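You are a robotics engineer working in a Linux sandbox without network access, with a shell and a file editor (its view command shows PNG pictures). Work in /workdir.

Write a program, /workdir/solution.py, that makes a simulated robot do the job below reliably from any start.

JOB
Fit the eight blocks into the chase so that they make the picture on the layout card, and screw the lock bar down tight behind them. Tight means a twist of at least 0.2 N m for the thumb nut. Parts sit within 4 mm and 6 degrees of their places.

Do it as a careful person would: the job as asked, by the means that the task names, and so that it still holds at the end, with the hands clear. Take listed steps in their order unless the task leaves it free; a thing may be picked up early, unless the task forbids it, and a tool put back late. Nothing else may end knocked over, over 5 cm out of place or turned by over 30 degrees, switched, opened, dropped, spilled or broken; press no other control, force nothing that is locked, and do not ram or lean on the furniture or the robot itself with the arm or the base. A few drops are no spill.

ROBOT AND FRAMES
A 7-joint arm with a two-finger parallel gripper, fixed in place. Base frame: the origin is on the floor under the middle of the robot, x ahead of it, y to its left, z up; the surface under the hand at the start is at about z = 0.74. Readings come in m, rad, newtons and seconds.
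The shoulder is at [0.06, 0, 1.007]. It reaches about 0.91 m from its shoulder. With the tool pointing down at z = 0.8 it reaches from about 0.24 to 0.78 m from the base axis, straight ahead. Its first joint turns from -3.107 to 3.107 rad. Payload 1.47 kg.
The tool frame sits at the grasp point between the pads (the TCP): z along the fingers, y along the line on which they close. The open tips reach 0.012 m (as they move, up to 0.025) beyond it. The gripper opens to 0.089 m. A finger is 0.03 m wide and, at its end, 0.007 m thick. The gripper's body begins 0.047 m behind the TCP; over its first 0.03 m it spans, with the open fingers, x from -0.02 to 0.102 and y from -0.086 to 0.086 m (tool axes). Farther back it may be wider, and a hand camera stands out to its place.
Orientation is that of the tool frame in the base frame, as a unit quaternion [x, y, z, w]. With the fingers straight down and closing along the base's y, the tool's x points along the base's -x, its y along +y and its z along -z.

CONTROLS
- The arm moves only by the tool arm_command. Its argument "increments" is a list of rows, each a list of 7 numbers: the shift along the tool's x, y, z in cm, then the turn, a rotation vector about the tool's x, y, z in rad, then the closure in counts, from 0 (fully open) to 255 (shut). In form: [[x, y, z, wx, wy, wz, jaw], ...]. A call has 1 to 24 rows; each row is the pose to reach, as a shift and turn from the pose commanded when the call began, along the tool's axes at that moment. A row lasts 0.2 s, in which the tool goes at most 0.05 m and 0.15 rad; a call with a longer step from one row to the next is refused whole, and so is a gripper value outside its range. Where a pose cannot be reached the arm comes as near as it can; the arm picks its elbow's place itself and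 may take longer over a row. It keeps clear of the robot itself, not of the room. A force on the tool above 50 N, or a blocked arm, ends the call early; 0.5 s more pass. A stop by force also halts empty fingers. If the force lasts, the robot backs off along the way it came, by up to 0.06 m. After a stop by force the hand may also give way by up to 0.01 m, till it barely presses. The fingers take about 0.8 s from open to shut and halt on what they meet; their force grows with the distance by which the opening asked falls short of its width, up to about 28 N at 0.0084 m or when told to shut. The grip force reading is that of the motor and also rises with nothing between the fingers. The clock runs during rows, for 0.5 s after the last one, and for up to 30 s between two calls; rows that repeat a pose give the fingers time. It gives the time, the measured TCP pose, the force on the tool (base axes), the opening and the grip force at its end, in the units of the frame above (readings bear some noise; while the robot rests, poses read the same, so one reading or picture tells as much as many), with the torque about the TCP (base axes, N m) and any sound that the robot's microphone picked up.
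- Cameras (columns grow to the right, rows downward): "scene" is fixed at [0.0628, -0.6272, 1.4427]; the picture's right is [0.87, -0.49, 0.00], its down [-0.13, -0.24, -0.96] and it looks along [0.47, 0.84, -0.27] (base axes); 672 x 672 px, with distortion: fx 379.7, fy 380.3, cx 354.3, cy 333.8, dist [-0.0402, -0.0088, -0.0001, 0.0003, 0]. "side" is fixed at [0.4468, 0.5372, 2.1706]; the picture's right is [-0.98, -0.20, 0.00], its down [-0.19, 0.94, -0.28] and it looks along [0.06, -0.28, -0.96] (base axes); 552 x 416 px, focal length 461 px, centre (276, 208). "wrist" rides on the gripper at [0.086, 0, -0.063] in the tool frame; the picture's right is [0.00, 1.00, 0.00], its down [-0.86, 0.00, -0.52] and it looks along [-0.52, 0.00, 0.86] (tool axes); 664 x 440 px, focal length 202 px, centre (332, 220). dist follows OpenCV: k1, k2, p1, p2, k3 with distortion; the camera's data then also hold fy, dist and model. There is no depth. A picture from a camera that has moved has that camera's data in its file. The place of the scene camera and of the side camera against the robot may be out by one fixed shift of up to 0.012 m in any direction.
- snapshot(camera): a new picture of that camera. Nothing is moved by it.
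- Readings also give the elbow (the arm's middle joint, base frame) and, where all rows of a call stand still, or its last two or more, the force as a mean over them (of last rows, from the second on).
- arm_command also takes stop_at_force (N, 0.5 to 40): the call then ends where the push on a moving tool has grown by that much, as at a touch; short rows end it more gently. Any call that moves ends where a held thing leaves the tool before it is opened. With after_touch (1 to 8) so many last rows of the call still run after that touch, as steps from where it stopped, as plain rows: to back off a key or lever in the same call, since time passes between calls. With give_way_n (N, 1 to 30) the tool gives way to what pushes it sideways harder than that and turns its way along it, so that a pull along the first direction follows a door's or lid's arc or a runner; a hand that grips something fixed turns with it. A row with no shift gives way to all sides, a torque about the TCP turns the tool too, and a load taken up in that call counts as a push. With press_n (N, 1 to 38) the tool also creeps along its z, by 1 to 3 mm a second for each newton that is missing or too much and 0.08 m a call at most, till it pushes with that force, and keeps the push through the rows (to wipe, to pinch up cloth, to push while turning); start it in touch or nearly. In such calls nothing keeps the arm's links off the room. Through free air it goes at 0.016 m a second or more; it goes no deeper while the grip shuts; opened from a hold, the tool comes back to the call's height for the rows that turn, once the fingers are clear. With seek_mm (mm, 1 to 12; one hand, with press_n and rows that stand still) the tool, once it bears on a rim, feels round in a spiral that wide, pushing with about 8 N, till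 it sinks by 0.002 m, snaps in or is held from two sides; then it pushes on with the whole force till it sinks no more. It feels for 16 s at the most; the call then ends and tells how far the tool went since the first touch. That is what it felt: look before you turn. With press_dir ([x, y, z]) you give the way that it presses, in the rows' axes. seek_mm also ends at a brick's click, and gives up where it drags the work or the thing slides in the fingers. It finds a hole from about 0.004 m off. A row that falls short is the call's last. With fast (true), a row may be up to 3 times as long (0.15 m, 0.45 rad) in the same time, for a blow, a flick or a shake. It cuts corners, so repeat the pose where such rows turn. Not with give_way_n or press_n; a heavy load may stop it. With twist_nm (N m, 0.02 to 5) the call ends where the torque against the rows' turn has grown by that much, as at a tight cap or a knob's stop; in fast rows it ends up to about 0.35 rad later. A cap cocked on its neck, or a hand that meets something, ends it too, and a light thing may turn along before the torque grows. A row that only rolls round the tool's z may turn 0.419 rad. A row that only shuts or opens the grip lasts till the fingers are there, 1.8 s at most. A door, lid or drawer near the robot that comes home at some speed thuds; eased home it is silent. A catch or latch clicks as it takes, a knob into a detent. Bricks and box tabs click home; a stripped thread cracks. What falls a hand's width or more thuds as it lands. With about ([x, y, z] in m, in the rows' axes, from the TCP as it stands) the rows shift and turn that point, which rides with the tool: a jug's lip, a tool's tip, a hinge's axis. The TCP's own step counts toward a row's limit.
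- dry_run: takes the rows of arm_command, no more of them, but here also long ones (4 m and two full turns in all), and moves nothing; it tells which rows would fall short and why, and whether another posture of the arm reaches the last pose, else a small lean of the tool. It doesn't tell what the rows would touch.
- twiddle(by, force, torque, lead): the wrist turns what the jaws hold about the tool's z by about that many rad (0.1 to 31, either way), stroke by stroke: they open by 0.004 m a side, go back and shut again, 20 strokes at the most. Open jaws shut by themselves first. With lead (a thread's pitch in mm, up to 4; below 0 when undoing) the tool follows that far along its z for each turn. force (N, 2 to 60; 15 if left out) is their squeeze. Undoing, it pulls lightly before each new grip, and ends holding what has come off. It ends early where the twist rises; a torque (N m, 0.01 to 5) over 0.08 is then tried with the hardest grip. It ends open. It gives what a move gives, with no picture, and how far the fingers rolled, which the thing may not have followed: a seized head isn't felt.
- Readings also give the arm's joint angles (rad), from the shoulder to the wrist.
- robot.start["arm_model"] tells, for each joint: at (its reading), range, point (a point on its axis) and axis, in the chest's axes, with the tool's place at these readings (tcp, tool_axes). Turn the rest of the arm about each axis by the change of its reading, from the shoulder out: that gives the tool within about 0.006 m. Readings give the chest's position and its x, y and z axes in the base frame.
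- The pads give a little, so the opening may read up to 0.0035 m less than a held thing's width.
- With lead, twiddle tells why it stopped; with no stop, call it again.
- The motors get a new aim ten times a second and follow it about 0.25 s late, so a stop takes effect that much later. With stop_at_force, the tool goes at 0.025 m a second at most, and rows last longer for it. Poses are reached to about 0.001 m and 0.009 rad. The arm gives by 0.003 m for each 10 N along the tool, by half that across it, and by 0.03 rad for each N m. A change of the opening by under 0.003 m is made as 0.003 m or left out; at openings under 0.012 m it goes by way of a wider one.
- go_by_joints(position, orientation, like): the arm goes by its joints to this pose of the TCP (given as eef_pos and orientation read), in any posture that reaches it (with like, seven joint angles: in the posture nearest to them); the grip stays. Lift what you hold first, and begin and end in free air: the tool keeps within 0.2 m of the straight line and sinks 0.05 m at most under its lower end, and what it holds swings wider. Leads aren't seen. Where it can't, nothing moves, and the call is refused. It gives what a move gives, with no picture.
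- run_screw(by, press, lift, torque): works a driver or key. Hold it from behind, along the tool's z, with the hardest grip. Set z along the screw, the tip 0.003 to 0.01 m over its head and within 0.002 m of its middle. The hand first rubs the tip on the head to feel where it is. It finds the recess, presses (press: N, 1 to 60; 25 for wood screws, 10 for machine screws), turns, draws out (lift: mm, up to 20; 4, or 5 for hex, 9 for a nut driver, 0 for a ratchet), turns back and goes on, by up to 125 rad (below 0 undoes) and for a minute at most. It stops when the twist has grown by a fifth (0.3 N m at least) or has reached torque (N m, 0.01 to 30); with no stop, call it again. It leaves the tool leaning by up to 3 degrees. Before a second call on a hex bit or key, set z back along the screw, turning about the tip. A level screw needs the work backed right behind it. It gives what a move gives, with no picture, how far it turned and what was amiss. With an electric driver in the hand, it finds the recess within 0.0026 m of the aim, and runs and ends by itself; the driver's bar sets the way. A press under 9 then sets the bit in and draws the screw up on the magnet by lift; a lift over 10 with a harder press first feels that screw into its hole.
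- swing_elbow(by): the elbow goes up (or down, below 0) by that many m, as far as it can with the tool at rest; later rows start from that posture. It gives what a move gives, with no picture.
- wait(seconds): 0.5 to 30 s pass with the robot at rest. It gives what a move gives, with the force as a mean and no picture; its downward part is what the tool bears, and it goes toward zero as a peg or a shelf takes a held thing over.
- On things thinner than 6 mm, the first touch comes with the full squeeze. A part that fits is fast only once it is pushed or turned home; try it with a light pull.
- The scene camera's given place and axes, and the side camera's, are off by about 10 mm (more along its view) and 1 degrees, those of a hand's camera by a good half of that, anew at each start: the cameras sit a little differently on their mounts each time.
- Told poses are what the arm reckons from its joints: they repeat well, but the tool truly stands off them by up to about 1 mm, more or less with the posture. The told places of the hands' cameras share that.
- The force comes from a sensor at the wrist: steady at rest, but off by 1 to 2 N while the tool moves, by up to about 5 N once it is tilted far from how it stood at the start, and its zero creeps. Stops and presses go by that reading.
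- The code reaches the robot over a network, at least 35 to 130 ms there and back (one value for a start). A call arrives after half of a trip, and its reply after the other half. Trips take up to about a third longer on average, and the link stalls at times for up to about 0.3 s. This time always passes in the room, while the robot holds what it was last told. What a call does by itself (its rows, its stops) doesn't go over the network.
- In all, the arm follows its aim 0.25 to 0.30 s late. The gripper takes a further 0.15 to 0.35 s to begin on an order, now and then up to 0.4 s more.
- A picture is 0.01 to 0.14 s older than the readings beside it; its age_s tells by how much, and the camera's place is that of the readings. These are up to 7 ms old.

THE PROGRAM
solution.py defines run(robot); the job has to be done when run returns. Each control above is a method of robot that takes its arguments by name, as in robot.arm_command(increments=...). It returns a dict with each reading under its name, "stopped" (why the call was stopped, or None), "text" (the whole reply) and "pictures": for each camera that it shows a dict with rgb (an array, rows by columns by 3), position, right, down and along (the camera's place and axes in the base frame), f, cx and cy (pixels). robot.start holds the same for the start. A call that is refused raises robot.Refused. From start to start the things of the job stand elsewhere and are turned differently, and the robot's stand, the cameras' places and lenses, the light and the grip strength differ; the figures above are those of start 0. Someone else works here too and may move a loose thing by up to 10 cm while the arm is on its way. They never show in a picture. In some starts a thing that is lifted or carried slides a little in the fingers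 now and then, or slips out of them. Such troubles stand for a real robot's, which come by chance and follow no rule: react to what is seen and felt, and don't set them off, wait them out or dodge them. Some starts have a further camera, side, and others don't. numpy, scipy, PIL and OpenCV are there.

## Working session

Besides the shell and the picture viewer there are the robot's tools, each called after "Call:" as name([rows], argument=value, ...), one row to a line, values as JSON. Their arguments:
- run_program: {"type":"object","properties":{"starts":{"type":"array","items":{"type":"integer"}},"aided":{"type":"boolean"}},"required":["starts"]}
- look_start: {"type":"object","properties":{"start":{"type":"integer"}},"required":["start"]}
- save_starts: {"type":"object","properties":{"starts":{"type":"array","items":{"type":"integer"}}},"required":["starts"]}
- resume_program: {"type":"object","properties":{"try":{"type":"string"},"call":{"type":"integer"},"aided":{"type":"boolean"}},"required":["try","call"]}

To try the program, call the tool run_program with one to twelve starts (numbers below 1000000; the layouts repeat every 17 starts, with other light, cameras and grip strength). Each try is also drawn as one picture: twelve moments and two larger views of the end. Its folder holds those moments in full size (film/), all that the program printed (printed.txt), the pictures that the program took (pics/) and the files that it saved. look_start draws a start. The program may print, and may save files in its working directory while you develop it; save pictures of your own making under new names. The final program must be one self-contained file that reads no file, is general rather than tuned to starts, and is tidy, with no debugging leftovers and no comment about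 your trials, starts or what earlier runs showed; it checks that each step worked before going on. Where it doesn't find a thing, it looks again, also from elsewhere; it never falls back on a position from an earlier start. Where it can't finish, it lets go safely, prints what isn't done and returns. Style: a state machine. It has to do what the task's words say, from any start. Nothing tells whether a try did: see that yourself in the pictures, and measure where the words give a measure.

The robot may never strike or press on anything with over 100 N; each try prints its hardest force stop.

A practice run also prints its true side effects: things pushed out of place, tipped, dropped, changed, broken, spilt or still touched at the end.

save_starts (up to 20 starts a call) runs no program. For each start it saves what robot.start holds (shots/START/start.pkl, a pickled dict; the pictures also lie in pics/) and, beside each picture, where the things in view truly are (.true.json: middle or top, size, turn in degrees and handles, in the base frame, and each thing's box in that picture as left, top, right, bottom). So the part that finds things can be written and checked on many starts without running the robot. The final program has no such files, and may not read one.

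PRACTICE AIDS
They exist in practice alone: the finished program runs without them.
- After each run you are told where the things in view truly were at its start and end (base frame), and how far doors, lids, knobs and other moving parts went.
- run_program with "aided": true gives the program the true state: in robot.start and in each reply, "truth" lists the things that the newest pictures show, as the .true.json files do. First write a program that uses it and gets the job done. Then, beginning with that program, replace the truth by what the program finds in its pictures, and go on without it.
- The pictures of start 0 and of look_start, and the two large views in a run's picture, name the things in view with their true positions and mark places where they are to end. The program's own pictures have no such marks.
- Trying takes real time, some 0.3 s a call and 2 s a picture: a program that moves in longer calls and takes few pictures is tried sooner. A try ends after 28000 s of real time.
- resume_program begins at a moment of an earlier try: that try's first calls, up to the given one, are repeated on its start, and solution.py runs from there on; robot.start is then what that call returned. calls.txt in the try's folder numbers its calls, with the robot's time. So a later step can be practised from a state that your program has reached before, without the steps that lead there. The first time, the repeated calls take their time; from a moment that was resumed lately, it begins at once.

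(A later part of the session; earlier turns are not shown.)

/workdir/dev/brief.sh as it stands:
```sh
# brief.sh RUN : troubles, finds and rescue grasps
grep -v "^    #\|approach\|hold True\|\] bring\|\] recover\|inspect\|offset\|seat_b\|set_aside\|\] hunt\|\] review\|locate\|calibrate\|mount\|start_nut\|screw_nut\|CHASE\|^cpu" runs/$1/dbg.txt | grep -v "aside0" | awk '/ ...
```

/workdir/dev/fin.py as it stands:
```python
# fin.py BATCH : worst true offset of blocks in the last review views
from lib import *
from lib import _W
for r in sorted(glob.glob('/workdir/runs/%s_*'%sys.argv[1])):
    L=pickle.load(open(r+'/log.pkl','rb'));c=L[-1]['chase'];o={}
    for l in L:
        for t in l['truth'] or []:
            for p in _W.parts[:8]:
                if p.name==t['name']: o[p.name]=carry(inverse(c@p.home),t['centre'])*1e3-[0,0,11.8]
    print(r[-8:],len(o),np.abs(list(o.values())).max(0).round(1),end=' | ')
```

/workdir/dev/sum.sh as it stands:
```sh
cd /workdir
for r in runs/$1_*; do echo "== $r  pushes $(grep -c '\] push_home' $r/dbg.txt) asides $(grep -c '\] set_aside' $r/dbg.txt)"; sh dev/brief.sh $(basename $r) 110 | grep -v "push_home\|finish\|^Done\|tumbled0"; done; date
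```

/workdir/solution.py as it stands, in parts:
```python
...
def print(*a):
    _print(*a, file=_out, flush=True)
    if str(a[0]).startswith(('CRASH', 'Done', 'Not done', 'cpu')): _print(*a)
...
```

Call:
run_program(starts=[200,201,204,112,114,115,118,119,107,111], aided=true)

```text
start 200: the program ran to its end; ended at 1107 s after 759 calls; force stops 0; side effects: none; picture: runs/030_start200/film.png
truly, at the start (base frame, m): hook block middle [0.542, 0.182, 0.752], turned -125.0 degrees; large square block middle [0.082, 0.551, 0.752], turned 27.0 degrees; zigzag block middle [0.523, 0.428, 0.752], turned 31.0 degrees; branch block middle [0.227, 0.453, 0.752], turned 170.0 degrees; long block middle [0.197, 0.696, 0.752], turned -61.0 degrees; corner block middle [0.338, 0.7, 0.752], turned 128.0 degrees; short block middle [0.428, 0.295, 0.752], turned -167.0 degrees; small square block middle [0.611, 0.311, 0.752], turned 27.0 degrees; lock bar middle [0.681, 0.163, 0.757], turned 17.0 degrees; thumb nut middle [0.023, 0.733, 0.751], turned -169.0 degrees; thumb nut middle [0.275, 0.751, 0.751], turned -122.0 degrees
truly, at the end (base frame, m): hook block middle [0.376, 0.524, 0.762], turned -42.0 degrees; large square block middle [0.425, 0.481, 0.762], turned -43.0 degrees; zigzag block middle [0.359, 0.505, 0.762], turned -42.0 degrees; branch block middle [0.38, 0.451, 0.762], turned -42.0 degrees; long block middle [0.332, 0.477, 0.762], turned -42.0 degrees; corner block middle [0.373, 0.423, 0.762], turned -42.0 degrees; short block middle [0.305, 0.467, 0.762], turned -42.0 degrees; small square block middle [0.334, 0.441, 0.762], turned -42.0 degrees; lock bar middle [0.425, 0.54, 0.767], turned -42.0 degrees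; thumb nut middle [0.396, 0.574, 0.773], turned 67.0 degrees; thumb nut middle [0.461, 0.515, 0.773], turned 124.0 degrees; layout card middle [0.636, 0.69, 0.873], turned -39.0 degrees
Done: the forme is locked up.
cpu 40 views 88

start 201: the program ran to its end; ended at 1058 s after 746 calls; force stops 0; side effects: none; picture: runs/030_start201/film.png
truly, at the start (base frame, m): hook block middle [0.573, 0.023, 0.752], turned 128.0 degrees; large square block middle [0.245, 0.479, 0.752], turned 165.0 degrees; zigzag block middle [0.639, 0.172, 0.752], turned 99.0 degrees; branch block middle [0.3, 0.391, 0.752], turned -75.0 degrees; long block middle [0.456, 0.555, 0.752], turned -113.0 degrees; corner block middle [0.398, 0.424, 0.752], turned 161.0 degrees; short block middle [0.408, 0.147, 0.752], turned -109.0 degrees; small square block middle [0.716, 0.234, 0.752], turned -1.0 degrees; lock bar middle [0.708, 0.02, 0.757], turned 37.0 degrees; thumb nut middle [0.525, 0.489, 0.751], turned 110.0 degrees; thumb nut middle [0.28, 0.676, 0.751], turned 136.0 degrees
truly, at the end (base frame, m): hook block middle [0.512, 0.331, 0.762], turned -56.0 degrees; large square block middle [0.55, 0.278, 0.762], turned -56.0 degrees; zigzag block middle [0.491, 0.317, 0.762], turned -56.0 degrees; branch block middle [0.5, 0.26, 0.762], turned -55.0 degrees; long block middle [0.459, 0.296, 0.762], turned -56.0 degrees; corner block middle [0.486, 0.234, 0.762], turned -55.0 degrees; short block middle [0.43, 0.292, 0.762], turned -56.0 degrees; small square block middle [0.452, 0.261, 0.762], turned -56.0 degrees; lock bar middle [0.565, 0.336, 0.767], turned -56.0 degrees; thumb nut middle [0.593, 0.302, 0.773], turned 7.0 degrees; thumb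 nut middle [0.544, 0.375, 0.773], turned 13.0 degrees; layout card middle [0.714, 0.574, 0.873], turned -43.0 degrees
Done: the forme is locked up.
cpu 33 views 76

start 204: the program ran to its end; ended at 1332 s after 1079 calls; force stops 0; side effects: none; picture: runs/030_start204/film.png
truly, at the start (base frame, m): hook block middle [0.611, 0.019, 0.752], turned 33.0 degrees; large square block middle [0.249, 0.435, 0.752], turned 43.0 degrees; zigzag block middle [0.636, 0.189, 0.752], turned 7.0 degrees; branch block middle [0.318, 0.321, 0.752], turned 92.0 degrees; long block middle [0.334, 0.568, 0.752], turned 135.0 degrees; corner block middle [0.396, 0.442, 0.752], turned 124.0 degrees; short block middle [0.593, 0.106, 0.752], turned -62.0 degrees; small square block middle [0.736, 0.133, 0.752], turned -120.0 degrees; lock bar middle [0.819, -0.151, 0.757], turned 135.0 degrees; thumb nut middle [0.45, 0.557, 0.751], turned 94.0 degrees; thumb nut middle [0.23, 0.544, 0.751], turned 162.0 degrees
truly, at the end (base frame, m): hook block middle [0.526, 0.324, 0.762], turned -48.0 degrees; large square block middle [0.57, 0.277, 0.762], turned -48.0 degrees; zigzag block middle [0.507, 0.307, 0.762], turned -48.0 degrees; branch block middle [0.523, 0.251, 0.762], turned -48.0 degrees; long block middle [0.478, 0.282, 0.762], turned -48.0 degrees; corner block middle [0.513, 0.225, 0.762], turned -48.0 degrees; short block middle [0.45, 0.275, 0.762], turned -48.0 degrees; small square block middle [0.476, 0.246, 0.762], turned -48.0 degrees; lock bar middle [0.577, 0.337, 0.767], turned -48.0 degrees; thumb nut middle [0.551, 0.372, 0.773], turned -88.0 degrees; thumb nut middle [0.61, 0.306, 0.773], turned 43.0 degrees; layout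 card middle [0.733, 0.392, 0.873], turned -54.0 degrees
Done: the forme is locked up.
cpu 46 views 89

start 112: the program ran to its end; ended at 1412 s after 939 calls; force stops 0; side effects: none; picture: runs/030_start112/film.png
truly, at the start (base frame, m): hook block middle [0.389, -0.254, 0.752], turned 126.0 degrees; large square block middle [0.25, 0.27, 0.752], turned 17.0 degrees; zigzag block middle [0.547, -0.13, 0.752], turned 34.0 degrees; branch block middle [0.302, 0.187, 0.752], turned -105.0 degrees; long block middle [0.498, 0.301, 0.752], turned -157.0 degrees; corner block middle [0.48, 0.207, 0.752], turned 77.0 degrees; short block middle [0.311, -0.119, 0.752], turned 173.0 degrees; small square block middle [0.483, -0.201, 0.752], turned 62.0 degrees; lock bar middle [0.552, -0.337, 0.757], turned 15.0 degrees; thumb nut middle [0.622, 0.329, 0.751], turned 87.0 degrees; thumb nut middle [0.436, 0.435, 0.751], turned 94.0 degrees
truly, at the end (base frame, m): hook block middle [0.458, 0.061, 0.762], turned -76.0 degrees; large square block middle [0.474, -0.002, 0.762], turned -76.0 degrees; zigzag block middle [0.433, 0.055, 0.762], turned -76.0 degrees; branch block middle [0.42, -0.002, 0.762], turned -76.0 degrees; long block middle [0.395, 0.047, 0.762], turned -76.0 degrees; corner block middle [0.399, -0.02, 0.762], turned -76.0 degrees; short block middle [0.367, 0.054, 0.762], turned -76.0 degrees; small square block middle [0.377, 0.015, 0.762], turned -76.0 degrees; lock bar middle [0.508, 0.047, 0.767], turned -77.0 degrees; thumb nut middle [0.502, 0.091, 0.773], turned 4.0 degrees; thumb nut middle [0.523, 0.005, 0.773], turned -37.0 degrees; layout card middle [0.743, 0.075, 0.873], turned -88.0 degrees
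Done: the forme is locked up.
cpu 73 views 129

start 114: the program ran to its end; ended at 1048 s after 729 calls; force stops 0; side effects: none; picture: runs/030_start114/film.png
truly, at the start (base frame, m): hook block middle [0.579, -0.031, 0.752], turned -49.0 degrees; large square block middle [0.199, 0.398, 0.752], turned 58.0 degrees; zigzag block middle [0.647, 0.195, 0.752], turned 57.0 degrees; branch block middle [0.247, 0.289, 0.752], turned -55.0 degrees; long block middle [0.324, 0.47, 0.752], turned -146.0 degrees; corner block middle [0.329, 0.376, 0.752], turned 134.0 degrees; short block middle [0.533, 0.092, 0.752], turned -133.0 degrees; small square block middle [0.693, 0.113, 0.752], turned -149.0 degrees; lock bar middle [0.674, -0.188, 0.757], turned -154.0 degrees; thumb nut middle [0.385, 0.154, 0.751], turned 35.0 degrees; thumb nut middle [0.481, 0.358, 0.751], turned -16.0 degrees; layout card middle [0.719, 0.465, 0.873], turned -58.0 degrees
truly, at the end (base frame, m): hook block middle [0.485, 0.244, 0.762], turned -51.0 degrees; large square block middle [0.527, 0.194, 0.762], turned -51.0 degrees; zigzag block middle [0.465, 0.228, 0.762], turned -51.0 degrees; branch block middle [0.479, 0.171, 0.762], turned -50.0 degrees; long block middle [0.435, 0.204, 0.762], turned -51.0 degrees; corner block middle [0.467, 0.145, 0.762], turned -50.0 degrees; short block middle [0.407, 0.197, 0.762], turned -51.0 degrees; small square block middle [0.432, 0.167, 0.762], turned -51.0 degrees; lock bar middle [0.537, 0.253, 0.767], turned -51.0 degrees; thumb nut middle [0.568, 0.222, 0.773], turned -52.0 degrees; thumb nut middle [0.512, 0.29, 0.773], turned -171.0 degrees; layout card middle [0.719, 0.465, 0.873], turned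 -58.0 degrees
Done: the forme is locked up.
cpu 39 views 76

start 115: the program ran to its end; ended at 1428 s after 1109 calls; force stops 0; side effects: none; picture: runs/030_start115/film.png
truly, at the start (base frame, m): hook block middle [0.542, 0.182, 0.752], turned -125.0 degrees; large square block middle [0.082, 0.551, 0.752], turned 27.0 degrees; zigzag block middle [0.523, 0.428, 0.752], turned 31.0 degrees; branch block middle [0.227, 0.453, 0.752], turned 170.0 degrees; long block middle [0.197, 0.696, 0.752], turned -61.0 degrees; corner block middle [0.338, 0.7, 0.752], turned 128.0 degrees; short block middle [0.428, 0.295, 0.752], turned -167.0 degrees; small square block middle [0.611, 0.311, 0.752], turned 27.0 degrees; lock bar middle [0.681, 0.163, 0.757], turned 17.0 degrees; thumb nut middle [0.023, 0.733, 0.751], turned -169.0 degrees; thumb nut middle [0.275, 0.751, 0.751], turned -122.0 degrees
truly, at the end (base frame, m): hook block middle [0.376, 0.524, 0.762], turned -42.0 degrees; large square block middle [0.424, 0.481, 0.762], turned -42.0 degrees; zigzag block middle [0.359, 0.505, 0.762], turned -42.0 degrees; branch block middle [0.38, 0.451, 0.762], turned -42.0 degrees; long block middle [0.332, 0.477, 0.762], turned -42.0 degrees; corner block middle [0.373, 0.424, 0.762], turned -42.0 degrees; short block middle [0.305, 0.467, 0.762], turned -42.0 degrees; small square block middle [0.334, 0.441, 0.762], turned -42.0 degrees; lock bar middle [0.426, 0.541, 0.767], turned -42.0 degrees; thumb nut middle [0.396, 0.574, 0.773], turned -147.0 degrees; thumb nut middle [0.461, 0.515, 0.773], turned 107.0 degrees; layout card middle [0.636, 0.69, 0.873], turned -39.0 degrees
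Done: the forme is locked up.
cpu 56 views 105

start 118: the program ran to its end; ended at 1060 s after 763 calls; force stops 0; side effects: none; picture: runs/030_start118/film.png
truly, at the start (base frame, m): hook block middle [0.526, 0.082, 0.752], turned 120.0 degrees; large square block middle [0.12, 0.481, 0.752], turned 56.0 degrees; zigzag block middle [0.525, 0.245, 0.752], turned 86.0 degrees; branch block middle [0.187, 0.369, 0.752], turned -2.0 degrees; long block middle [0.138, 0.591, 0.752], turned -101.0 degrees; corner block middle [0.278, 0.449, 0.752], turned -58.0 degrees; short block middle [0.439, 0.196, 0.752], turned -115.0 degrees; small square block middle [0.466, 0.139, 0.752], turned 68.0 degrees; lock bar middle [0.778, 0.115, 0.757], turned 159.0 degrees; thumb nut middle [0.005, 0.715, 0.751], turned -119.0 degrees; thumb nut middle [0.23, 0.645, 0.751], turned -119.0 degrees
truly, at the end (base frame, m): hook block middle [0.374, 0.387, 0.762], turned -38.0 degrees; large square block middle [0.425, 0.347, 0.762], turned -38.0 degrees; zigzag block middle [0.358, 0.367, 0.762], turned -38.0 degrees; branch block middle [0.383, 0.315, 0.762], turned -38.0 degrees; long block middle [0.333, 0.337, 0.762], turned -38.0 degrees; corner block middle [0.377, 0.286, 0.762], turned -38.0 degrees; short block middle [0.307, 0.325, 0.762], turned -38.0 degrees; small square block middle [0.338, 0.301, 0.762], turned -38.0 degrees; lock bar middle [0.421, 0.407, 0.767], turned -38.0 degrees; thumb nut middle [0.39, 0.438, 0.773], turned -63.0 degrees; thumb nut middle [0.46, 0.383, 0.773], turned 117.0 degrees; layout card middle [0.508, 0.509, 0.873], turned -38.0 degrees
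Done: the forme is locked up.
cpu 30 views 74

start 119: the program ran to its end; ended at 1078 s after 747 calls; force stops 0; side effects: none; picture: runs/030_start119/film.png
truly, at the start (base frame, m): hook block middle [0.611, 0.019, 0.752], turned 33.0 degrees; large square block middle [0.249, 0.435, 0.752], turned 43.0 degrees; zigzag block middle [0.636, 0.189, 0.752], turned 7.0 degrees; branch block middle [0.318, 0.321, 0.752], turned 92.0 degrees; long block middle [0.334, 0.568, 0.752], turned 135.0 degrees; corner block middle [0.396, 0.442, 0.752], turned 124.0 degrees; short block middle [0.593, 0.106, 0.752], turned -62.0 degrees; small square block middle [0.736, 0.133, 0.752], turned -120.0 degrees; lock bar middle [0.819, -0.151, 0.757], turned 135.0 degrees; thumb nut middle [0.45, 0.557, 0.751], turned 94.0 degrees; thumb nut middle [0.23, 0.544, 0.751], turned 162.0 degrees
truly, at the end (base frame, m): hook block middle [0.526, 0.324, 0.762], turned -48.0 degrees; large square block middle [0.57, 0.277, 0.762], turned -48.0 degrees; zigzag block middle [0.507, 0.307, 0.762], turned -48.0 degrees; branch block middle [0.523, 0.252, 0.762], turned -48.0 degrees; long block middle [0.478, 0.282, 0.762], turned -48.0 degrees; corner block middle [0.513, 0.225, 0.762], turned -48.0 degrees; short block middle [0.45, 0.275, 0.762], turned -48.0 degrees; small square block middle [0.477, 0.245, 0.762], turned -48.0 degrees; lock bar middle [0.578, 0.336, 0.767], turned -48.0 degrees; thumb nut middle [0.61, 0.306, 0.773], turned -9.0 degrees; thumb nut middle [0.551, 0.372, 0.773], turned 44.0 degrees; layout card middle [0.733, 0.392, 0.873], turned -54.0 degrees
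Done: the forme is locked up.
cpu 33 views 74

start 107: the program ran to its end; ended at 1291 s after 952 calls; force stops 0; side effects: none; picture: runs/030_start107/film.png
truly, at the start (base frame, m): hook block middle [0.547, -0.234, 0.752], turned 63.0 degrees; large square block middle [0.424, 0.438, 0.752], turned 25.0 degrees; zigzag block middle [0.672, -0.008, 0.752], turned 43.0 degrees; branch block middle [0.474, 0.262, 0.752], turned -86.0 degrees; long block middle [0.627, 0.417, 0.752], turned 164.0 degrees; corner block middle [0.68, 0.292, 0.752], turned 120.0 degrees; short block middle [0.477, -0.031, 0.752], turned 169.0 degrees; small square block middle [0.629, -0.145, 0.752], turned -177.0 degrees; lock bar middle [0.669, -0.319, 0.757], turned 37.0 degrees; thumb nut middle [0.553, 0.601, 0.751], turned 136.0 degrees; thumb nut middle [0.361, 0.42, 0.751], turned -98.0 degrees
truly, at the end (base frame, m): hook block middle [0.587, 0.149, 0.762], turned -80.0 degrees; large square block middle [0.6, 0.085, 0.762], turned -80.0 degrees; zigzag block middle [0.562, 0.144, 0.762], turned -80.0 degrees; branch block middle [0.546, 0.089, 0.762], turned -79.0 degrees; long block middle [0.524, 0.139, 0.762], turned -80.0 degrees; corner block middle [0.524, 0.071, 0.762], turned -79.0 degrees; short block middle [0.497, 0.147, 0.762], turned -80.0 degrees; small square block middle [0.504, 0.108, 0.762], turned -80.0 degrees; lock bar middle [0.637, 0.132, 0.767], turned -80.0 degrees; thumb nut middle [0.633, 0.176, 0.773], turned 4.0 degrees; thumb nut middle [0.649, 0.09, 0.773], turned 113.0 degrees; layout card middle [0.871, 0.21, 0.873], turned -75.0 degrees
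Done: the forme is locked up.
cpu 39 views 81

start 111: the program ran to its end; ended at 1397 s after 1045 calls; force stops 0; side effects: none; picture: runs/030_start111/film.png
truly, at the start (base frame, m): hook block middle [0.636, 0.074, 0.752], turned 20.0 degrees; large square block middle [0.171, 0.435, 0.752], turned 148.0 degrees; zigzag block middle [0.631, 0.328, 0.752], turned 39.0 degrees; branch block middle [0.295, 0.417, 0.752], turned -74.0 degrees; long block middle [0.263, 0.61, 0.752], turned -103.0 degrees; corner block middle [0.378, 0.555, 0.752], turned 145.0 degrees; short block middle [0.453, 0.17, 0.752], turned -164.0 degrees; small square block middle [0.672, 0.191, 0.752], turned 81.0 degrees; lock bar middle [0.851, 0.071, 0.757], turned -103.0 degrees; thumb nut middle [0.461, 0.556, 0.751], turned 33.0 degrees; thumb nut middle [0.401, 0.713, 0.751], turned 8.0 degrees; layout card middle [0.738, 0.469, 0.873], turned -41.0 degrees
truly, at the end (base frame, m): hook block middle [0.462, 0.382, 0.762], turned -41.0 degrees; large square block middle [0.512, 0.34, 0.762], turned -41.0 degrees; zigzag block middle [0.445, 0.363, 0.762], turned -41.0 degrees; branch block middle [0.468, 0.309, 0.762], turned -41.0 degrees; long block middle [0.419, 0.334, 0.762], turned -41.0 degrees; corner block middle [0.46, 0.282, 0.762], turned -41.0 degrees; short block middle [0.392, 0.324, 0.762], turned -41.0 degrees; small square block middle [0.421, 0.298, 0.762], turned -41.0 degrees; lock bar middle [0.512, 0.399, 0.767], turned -42.0 degrees; thumb nut middle [0.548, 0.374, 0.773], turned -74.0 degrees; thumb nut middle [0.482, 0.432, 0.773], turned 62.0 degrees; layout card middle [0.738, 0.469, 0.873], turned -41.0 degrees
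Done: the forme is locked up.
cpu 61 views 113
```

```bash
cd /workdir && cp -r src dev/src_v20; sh dev/sum.sh 030; cd dev; python3 fin.py 030
```

```text
== runs/030_start107  pushes 1 asides 2
Trouble: the fingers met something on the way down to the corner
 tumble corner share 0.89 tilt 0 [685 348 751] true [685 348 752.] 0 @[-203 235 -9]
 tumble right share 0.48 tilt 43 [699 352 754] true @[-207 257 -3]
== runs/030_start111  pushes 2 asides 4
Trouble: the corner slipped out of the fingers
 tumble corner share 0.79 tilt 2 [375 550 751] true [376 551 752.] 0 @[-202 172 -9]
Trouble: the hook slipped out of the fingers
 tumble hook share 0.75 tilt 1 [656 88 751] true [657 89 752.] 0 @[313 11 -9]
Trouble: the hook has been moved
 tumble hook share 0.86 tilt 1 [613 162 751] true [614 163 752.] 0 @[233 38 -9]
Trouble: the left slipped out of the fingers
 tumble left share 0.64 tilt 70 [285 501 751] true [286 502 751.] 70 @[-226 74 -2]
[866s #680 v101] grasp left w25 tumbled1 [ -3 -19 25] y[ 1 -0 0 ] lean -60 tilt 16
== runs/030_start112  pushes 1 asides 1
Trouble: the corner slipped out of the fingers
 tumble corner share 0.79 tilt 0 [477 183 752] true [478 184 752.] 0 @[-139 151 -9]
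Trouble: the corner slipped out of the fingers
 tumble corner share 0.78 tilt 0 [467 180 752] true [467 181 752.] 0 @[-139 139 -10 ]
Trouble: the corner slipped out of the fingers
 tumble corner share 0.78 tilt 1 [460 176 753] true [461 177 752.] 0 @[-137 132 -9]
Trouble: the long slipped out of the fingers
 tumble long share 0.74 tilt 23 [442 131 766] true [443 132 765.] 23 @[-92 104 4]
[391s #257 v57] grasp long w78 tumbled1 [ 0 3 22] y[ 1 0 -0.] lean 15 tilt 17
Trouble: the hook slipped out of the fingers
 tumble hook share 0.65 tilt 1 [ 418 -126 753] true [ 418 -127 752.] 0 @[147 21 -9]
Trouble: the lock bar slipped out of the fingers
 tumble lock bar share 1.15 tilt 0 [ 551 -334 758] true [ 551 -335 757.] 0 @[376 100 -9]
Trouble: the lock bar slipped out of the fingers
 tumble lock bar share 1.15 tilt 1 [ 550 -334 759 ] true [ 550 -335 757.] 0 @[375 100 -9]
== runs/030_start114  pushes 4 asides 1
== runs/030_start115  pushes 4 asides 4
Trouble: the zigzag slipped out of the fingers
 tumble zigzag share 0.68 tilt 1 [517 435 751] true [518 435 752.] 0 @[139 131 -9]
Trouble: the left slipped out of the fingers
 tumble left share 0.67 tilt 71 [219 539 751] true [220 540 751.] 70 @[-148 -0 -2]
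[850s #687 v88] grasp left w25 tumbled1 [ 2 -15 26] y[1 0 0 ] lean -60 tilt 11
== runs/030_start118  pushes 3 asides 1
== runs/030_start119  pushes 4 asides 1
== runs/030_start200  pushes 2 asides 3
Trouble: the large square slipped out of the fingers
 tumble large square share 0.84 tilt 0 [259 572 751] true [260 573 752.] 0 @[-144 61 -9]
== runs/030_start201  pushes 3 asides 1
== runs/030_start204  pushes 4 asides 2
Trouble: the left slipped out of the fingers
 tumble left share 0.60 tilt 72 [408 496 751 ] true [409 497 751.] 71 @[-231 119 -2 ]
[753s #654 v73] grasp left w25 tumbled1 [-15 12 25] y[-0 -0 0 ] lean -60 tilt 14
Trouble: the left slipped out of the fingers
 tumble left share 0.77 tilt 90 [478 561 751] true [479 562 753.] 90 @[-227 234 2]
[808s #694 v78] grasp left w25 tumbled1 [15 12 25] y[-0 0 0 ] lean -60 tilt 30
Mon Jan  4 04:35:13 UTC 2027
start107 8 [1.7 1.7 0.3] | start111 8 [1.1 1.3 0.3] | start112 8 [1.  0.9 1.6] | start114 8 [1.1 1.4 0.1] | start115 8 [0.9 1.1 0.1] | start118 8 [0.8 1.9 0.1] | start119 8 [1.4 1.8 0.2] | start200 8 [1.2 0.8 0.3] | start201 8 [1.3 2.3 0.9] | start204 8 [0.8 1.2 0.8] | 
```

```bash
cd /workdir && grep -v "^    #" runs/030_start107/dbg.txt | cut -c1-170 | head -60; grep -B3 "met something" runs/030_start107/dbg.txt | cut -c1-200;  grep -v "^    #" runs/030_start107/dbg.txt | cut -c1-170 | tail -32
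```

```text
[0s #0 v0] locate   
[27s #26 v4] calibrate   
    mount [ 5.6 -1.8  6.5  0.8 -0.5  0.4] table 0.7399 card [-23.8 296.9 -10.    0.   -0.    6.2] missing ['right thumb nut']
[70s #69 v10] approach short block  
[85s #77 v11] grasp short block w26 back0 aside0 tumbled0 [-0.9  0.  37.5] y[0. 1. 0.] lean -0 tilt 0 q [-0.2  0.1  0.2  2.4 -0.   0.6  0.2]
[102s #94 v13] bring short block  
    hold True change [ 0.2  0.  -0.3 -0.  -0.3 -0. ]
[106s #96 v14] seat_block short block  q [-0.1  0.2  0.5  2.3 -0.2  0.7 -1.3]
[122s #107 v14] inspect short block  
    offset [-0.5  0.4 -0.   0.   0.   0. ]
[124s #110 v15] approach small square block  
[135s #118 v16] grasp small square block w26 back0 aside0 tumbled0 [ 4.   0.  37.5] y[0. 1. 0.] lean -0 tilt 0 q [-0.3  0.5  0.   1.7 -0.   0.9 -0.3]
[152s #135 v18] bring small square block  
    hold True change [ 0.3  0.   0.3  0.  -0.5 -0. ]
[163s #143 v19] seat_block small square block  q [-0.2  0.2  0.5  2.3 -0.1  0.7 -1.4]
[177s #153 v19] inspect small square block  
    offset [-0.7  0.3 -0.   0.   0.   0.4]
[184s #161 v20] approach corner block  
[197s #170 v21] grasp corner block w52 back0 aside0 tumbled0 [11.1  0.  35. ] y[0. 1. 0.] lean -0 tilt 0 q [ 0.5  0.9 -0.1  1.1  0.   1.1  1.5]
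Trouble: the fingers met something on the way down to the corner block
[202s #172 v21] recover corner block  
[205s #174 v21] hunt corner block  
    tumble corner block share 0.89 tilt 0 [685.1 348.8 751.1] true [685. 348. 752.] 0 chase [-203.1  235.5   -9.8]
    tumble right thumb nut share 0.48 tilt 43 [699.2 352.9 754.8] true chase [-207.9  257.1   -3.6]
[234s #201 v25] review corner block  
[246s #205 v26] approach corner block  
[258s #213 v27] grasp corner block w26 back0 aside1 tumbled0 [13. 22. 37.] y[-1.  0.  0.] lean -11 tilt 11 q [ 0.4  0.8  0.2  1.4 -0.2  0.8  0.1]
[267s #220 v29] set_aside corner block  
    hold True change [-0.   0.5 -0.2  0.1  0.  -0.1]
[281s #228 v30] approach corner block  
[292s #236 v31] grasp corner block w52 back0 aside0 tumbled0 [15.1  0.  35. ] y[-0. -1.  0.] lean -0 tilt 0 q [ 0.1  0.7  0.5  1.6 -0.4  1.  -1.3]
[310s #254 v33] bring corner block  
    hold True change [-0.3  0.1 -0.1 -0.  -0.1 -0.1]
[322s #262 v34] seat_block corner block  q [ 0.3  0.2 -0.1  2.2  0.   0.7  1.5]
[341s #277 v34] inspect corner block  
    offset [ 0.3  0.2 -0.1  0.   0.  -0.2]
[345s #282 v35] approach long block  
[352s #285 v36] grasp long block w78 back0 aside0 tumbled0 [ 0.   6.  28.8] y[ 1. -0.  0.] lean -0 tilt 0 q [ 0.7  1.  -0.1  0.9  0.1  1.2  2.4]
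[363s #293 v38] bring long block  
    hold True change [ 0.   0.2  0.   0.3 -0.  -0. ]
[375s #301 v39] seat_block long block  q [ 0.1  0.3  0.2  2.1 -0.1  0.7  0.2]
[396s #319 v39] inspect long block  
    offset [ 0.2 -0.8 -0.4  0.   0.  -0.1]
[399s #322 v40] approach branch block  
[407s #330 v41] grasp branch block w78 back0 aside0 tumbled0 [ 0.  17.1 28.8] y[ 1. -0.  0.] lean -0 tilt 0 q [ 0.3  0.3  0.3  2.1 -0.1  0.7  0.6]
[424s #347 v43] bring branch block  
    hold True change [-0.1 -0.1 -0.2 -0.1 -0.1 -0.1]
[432s #354 v44] seat_block branch block  q [ 0.   0.4  0.2  2.1 -0.1  0.7  0.1]
[450s #368 v44] inspect branch block  
    offset [ 0.1 -0.1 -0.2  0.   0.  -0.2]
[454s #373 v45] approach zigzag block  
[461s #376 v46] grasp zigzag block w52 back0 aside0 tumbled0 [13. 17. 35.] y[ 1. -0.  0.] lean -0 tilt 0 q [-0.3  0.7  0.5  1.6 -0.4  1.  -2.1]
[479s #393 v48] bring zigzag block  
    hold True change [ 0.1 -0.2 -0.7 -0.4 -0.   0. ]
[488s #400 v49] seat_block zigzag block  q [ 0.1  0.4  0.1  1.9 -0.1  0.8  0.1]
[504s #413 v49] inspect zigzag block  
    offset [-0.1 -1.1 -0.2  0.   0.  -0. ]
[511s #421 v50] approach large square block  
[522s #429 v51] grasp large square block w52 back0 aside0 tumbled0 [ 0.  17.1 35. ] y[ 1. -0.  0.] lean -0 tilt 0 q [ 0.4  0.6  0.6  1.8 -0.4  0.9 -0.9]
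[534s #440 v53] bring large square block  
[184s #161 v20] approach corner block  
[197s #170 v21] grasp corner block w52 back0 aside0 tumbled0 [11.1  0.  35. ] y[0. 1. 0.] lean -0 tilt 0 q [ 0.5  0.9 -0.1  1.1  0.   1.1  1.5]
    #172 arm_ [-199.3  190.5   33.     0.3   -0.2   19.5] F[0.6 0.3 0.6] gap 65.6 TOUCH
Trouble: the fingers met something on the way down to the corner block
[639s #515 v60] inspect hook block  
    offset [ 0.5 -1.5  0.1  0.   0.  -0.5]
[642s #518 v61] review lock bar  
[644s #521 v62] approach lock bar  
[657s #529 v63] grasp lock bar w12 back0 aside0 tumbled0 [ 0.  0. 44.] y[-0. -1.  0.] lean -0 tilt 0 q [-0.5  0.9  0.1  1.1 -0.1  1.2 -1.1]
[673s #546 v65] bring lock bar  
    hold True change [-0.4  0.   0.   0.   0.   0.1]
[685s #550 v66] seat_bar lock bar  
[694s #554 v66] inspect lock bar  
    offset [ 0.3  0.4 -0.   0.   0.  -0.1]
[700s #562 v67] review left thumb nut  
[707s #570 v68] approach left thumb nut  
[721s #579 v69] grasp left thumb nut w26 back0 aside1 tumbled0 [-4.3 -7.4 31.5] y[ 0.9 -0.5  0. ] lean -20 tilt 20 q [ 0.7  1.   0.3  1.1 -0.3  0.7  0. ]
[737s #596 v71] set_aside left thumb nut  
    hold True change [ 0.  -0.   0.1  0.  -0.  -0. ]
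[755s #607 v72] approach left thumb nut  
[760s #614 v73] grasp left thumb nut w26 back0 aside0 tumbled0 [ 0.  0. 33.] y[ 0.9 -0.5  0. ] lean -0 tilt 0 q [ 0.6  0.7  0.3  1.6 -0.2  0.9  0.1]
[777s #632 v75] bring left thumb nut  
    hold True change [-0.   0.   0.   0.  -0.6  0. ]
[786s #635 v76] start_nut left thumb nut  
[804s #642 v76] screw_nut left thumb nut  
[1014s #779 v76] approach right thumb nut  
[1026s #788 v77] grasp right thumb nut w26 back0 aside0 tumbled0 [ 0.  0. 33.] y[ 0.9 -0.5  0. ] lean -0 tilt 0 q [ 0.6  0.4  0.3  2.  -0.2  0.8  0. ]
[1036s #797 v79] bring right thumb nut  
    hold True change [ 0.1  0.1  0.1 -0.  -0.3  0. ]
[1050s #803 v80] start_nut right thumb nut  
[1067s #810 v80] screw_nut right thumb nut  
[1283s #947 v80] review right thumb nut  
[1286s #950 v81] finish right thumb nut  
Done: the forme is locked up.
cpu 39 views 81
CHASE 0.49096 0.10598 0.74986 -1.3862
```

```bash
cd /workdir && cat src/*.py > solution.py && wc -l solution.py && awk 'length>100' solution.py; grep -n "truth\|open(\|pickle\|import " solution.py; python3 - <<'E'
import ast,re,collections
s=open('/workdir/solution.py').read();t=ast.parse(s)
names=[n.name for n in ast.walk(t) if isinstance(n,(ast.FunctionDef,ast.ClassDef))]+[x.id for n in t.body if isinstance(n,ast.Assign) for tg in n.targets for x in ast.walk(tg) if isinstance(x,ast.Name)]
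c=collections.Counter(re.findall(r'\w+',s));print([n for n in names if c[n]<2])
E
md5sum solution.py
```

```text
2275 solution.py
6:import itertools
7:from dataclasses import dataclass, replace
8:from functools import cached_property, lru_cache
10:import cv2
11:import numpy as np
12:from scipy.ndimage import gaussian_filter1d
13:from scipy.spatial import cKDTree
14:from scipy.spatial.transform import Rotation
['seek']
ef8d711728fa071d4d82d525ef6162bd  solution.py
```

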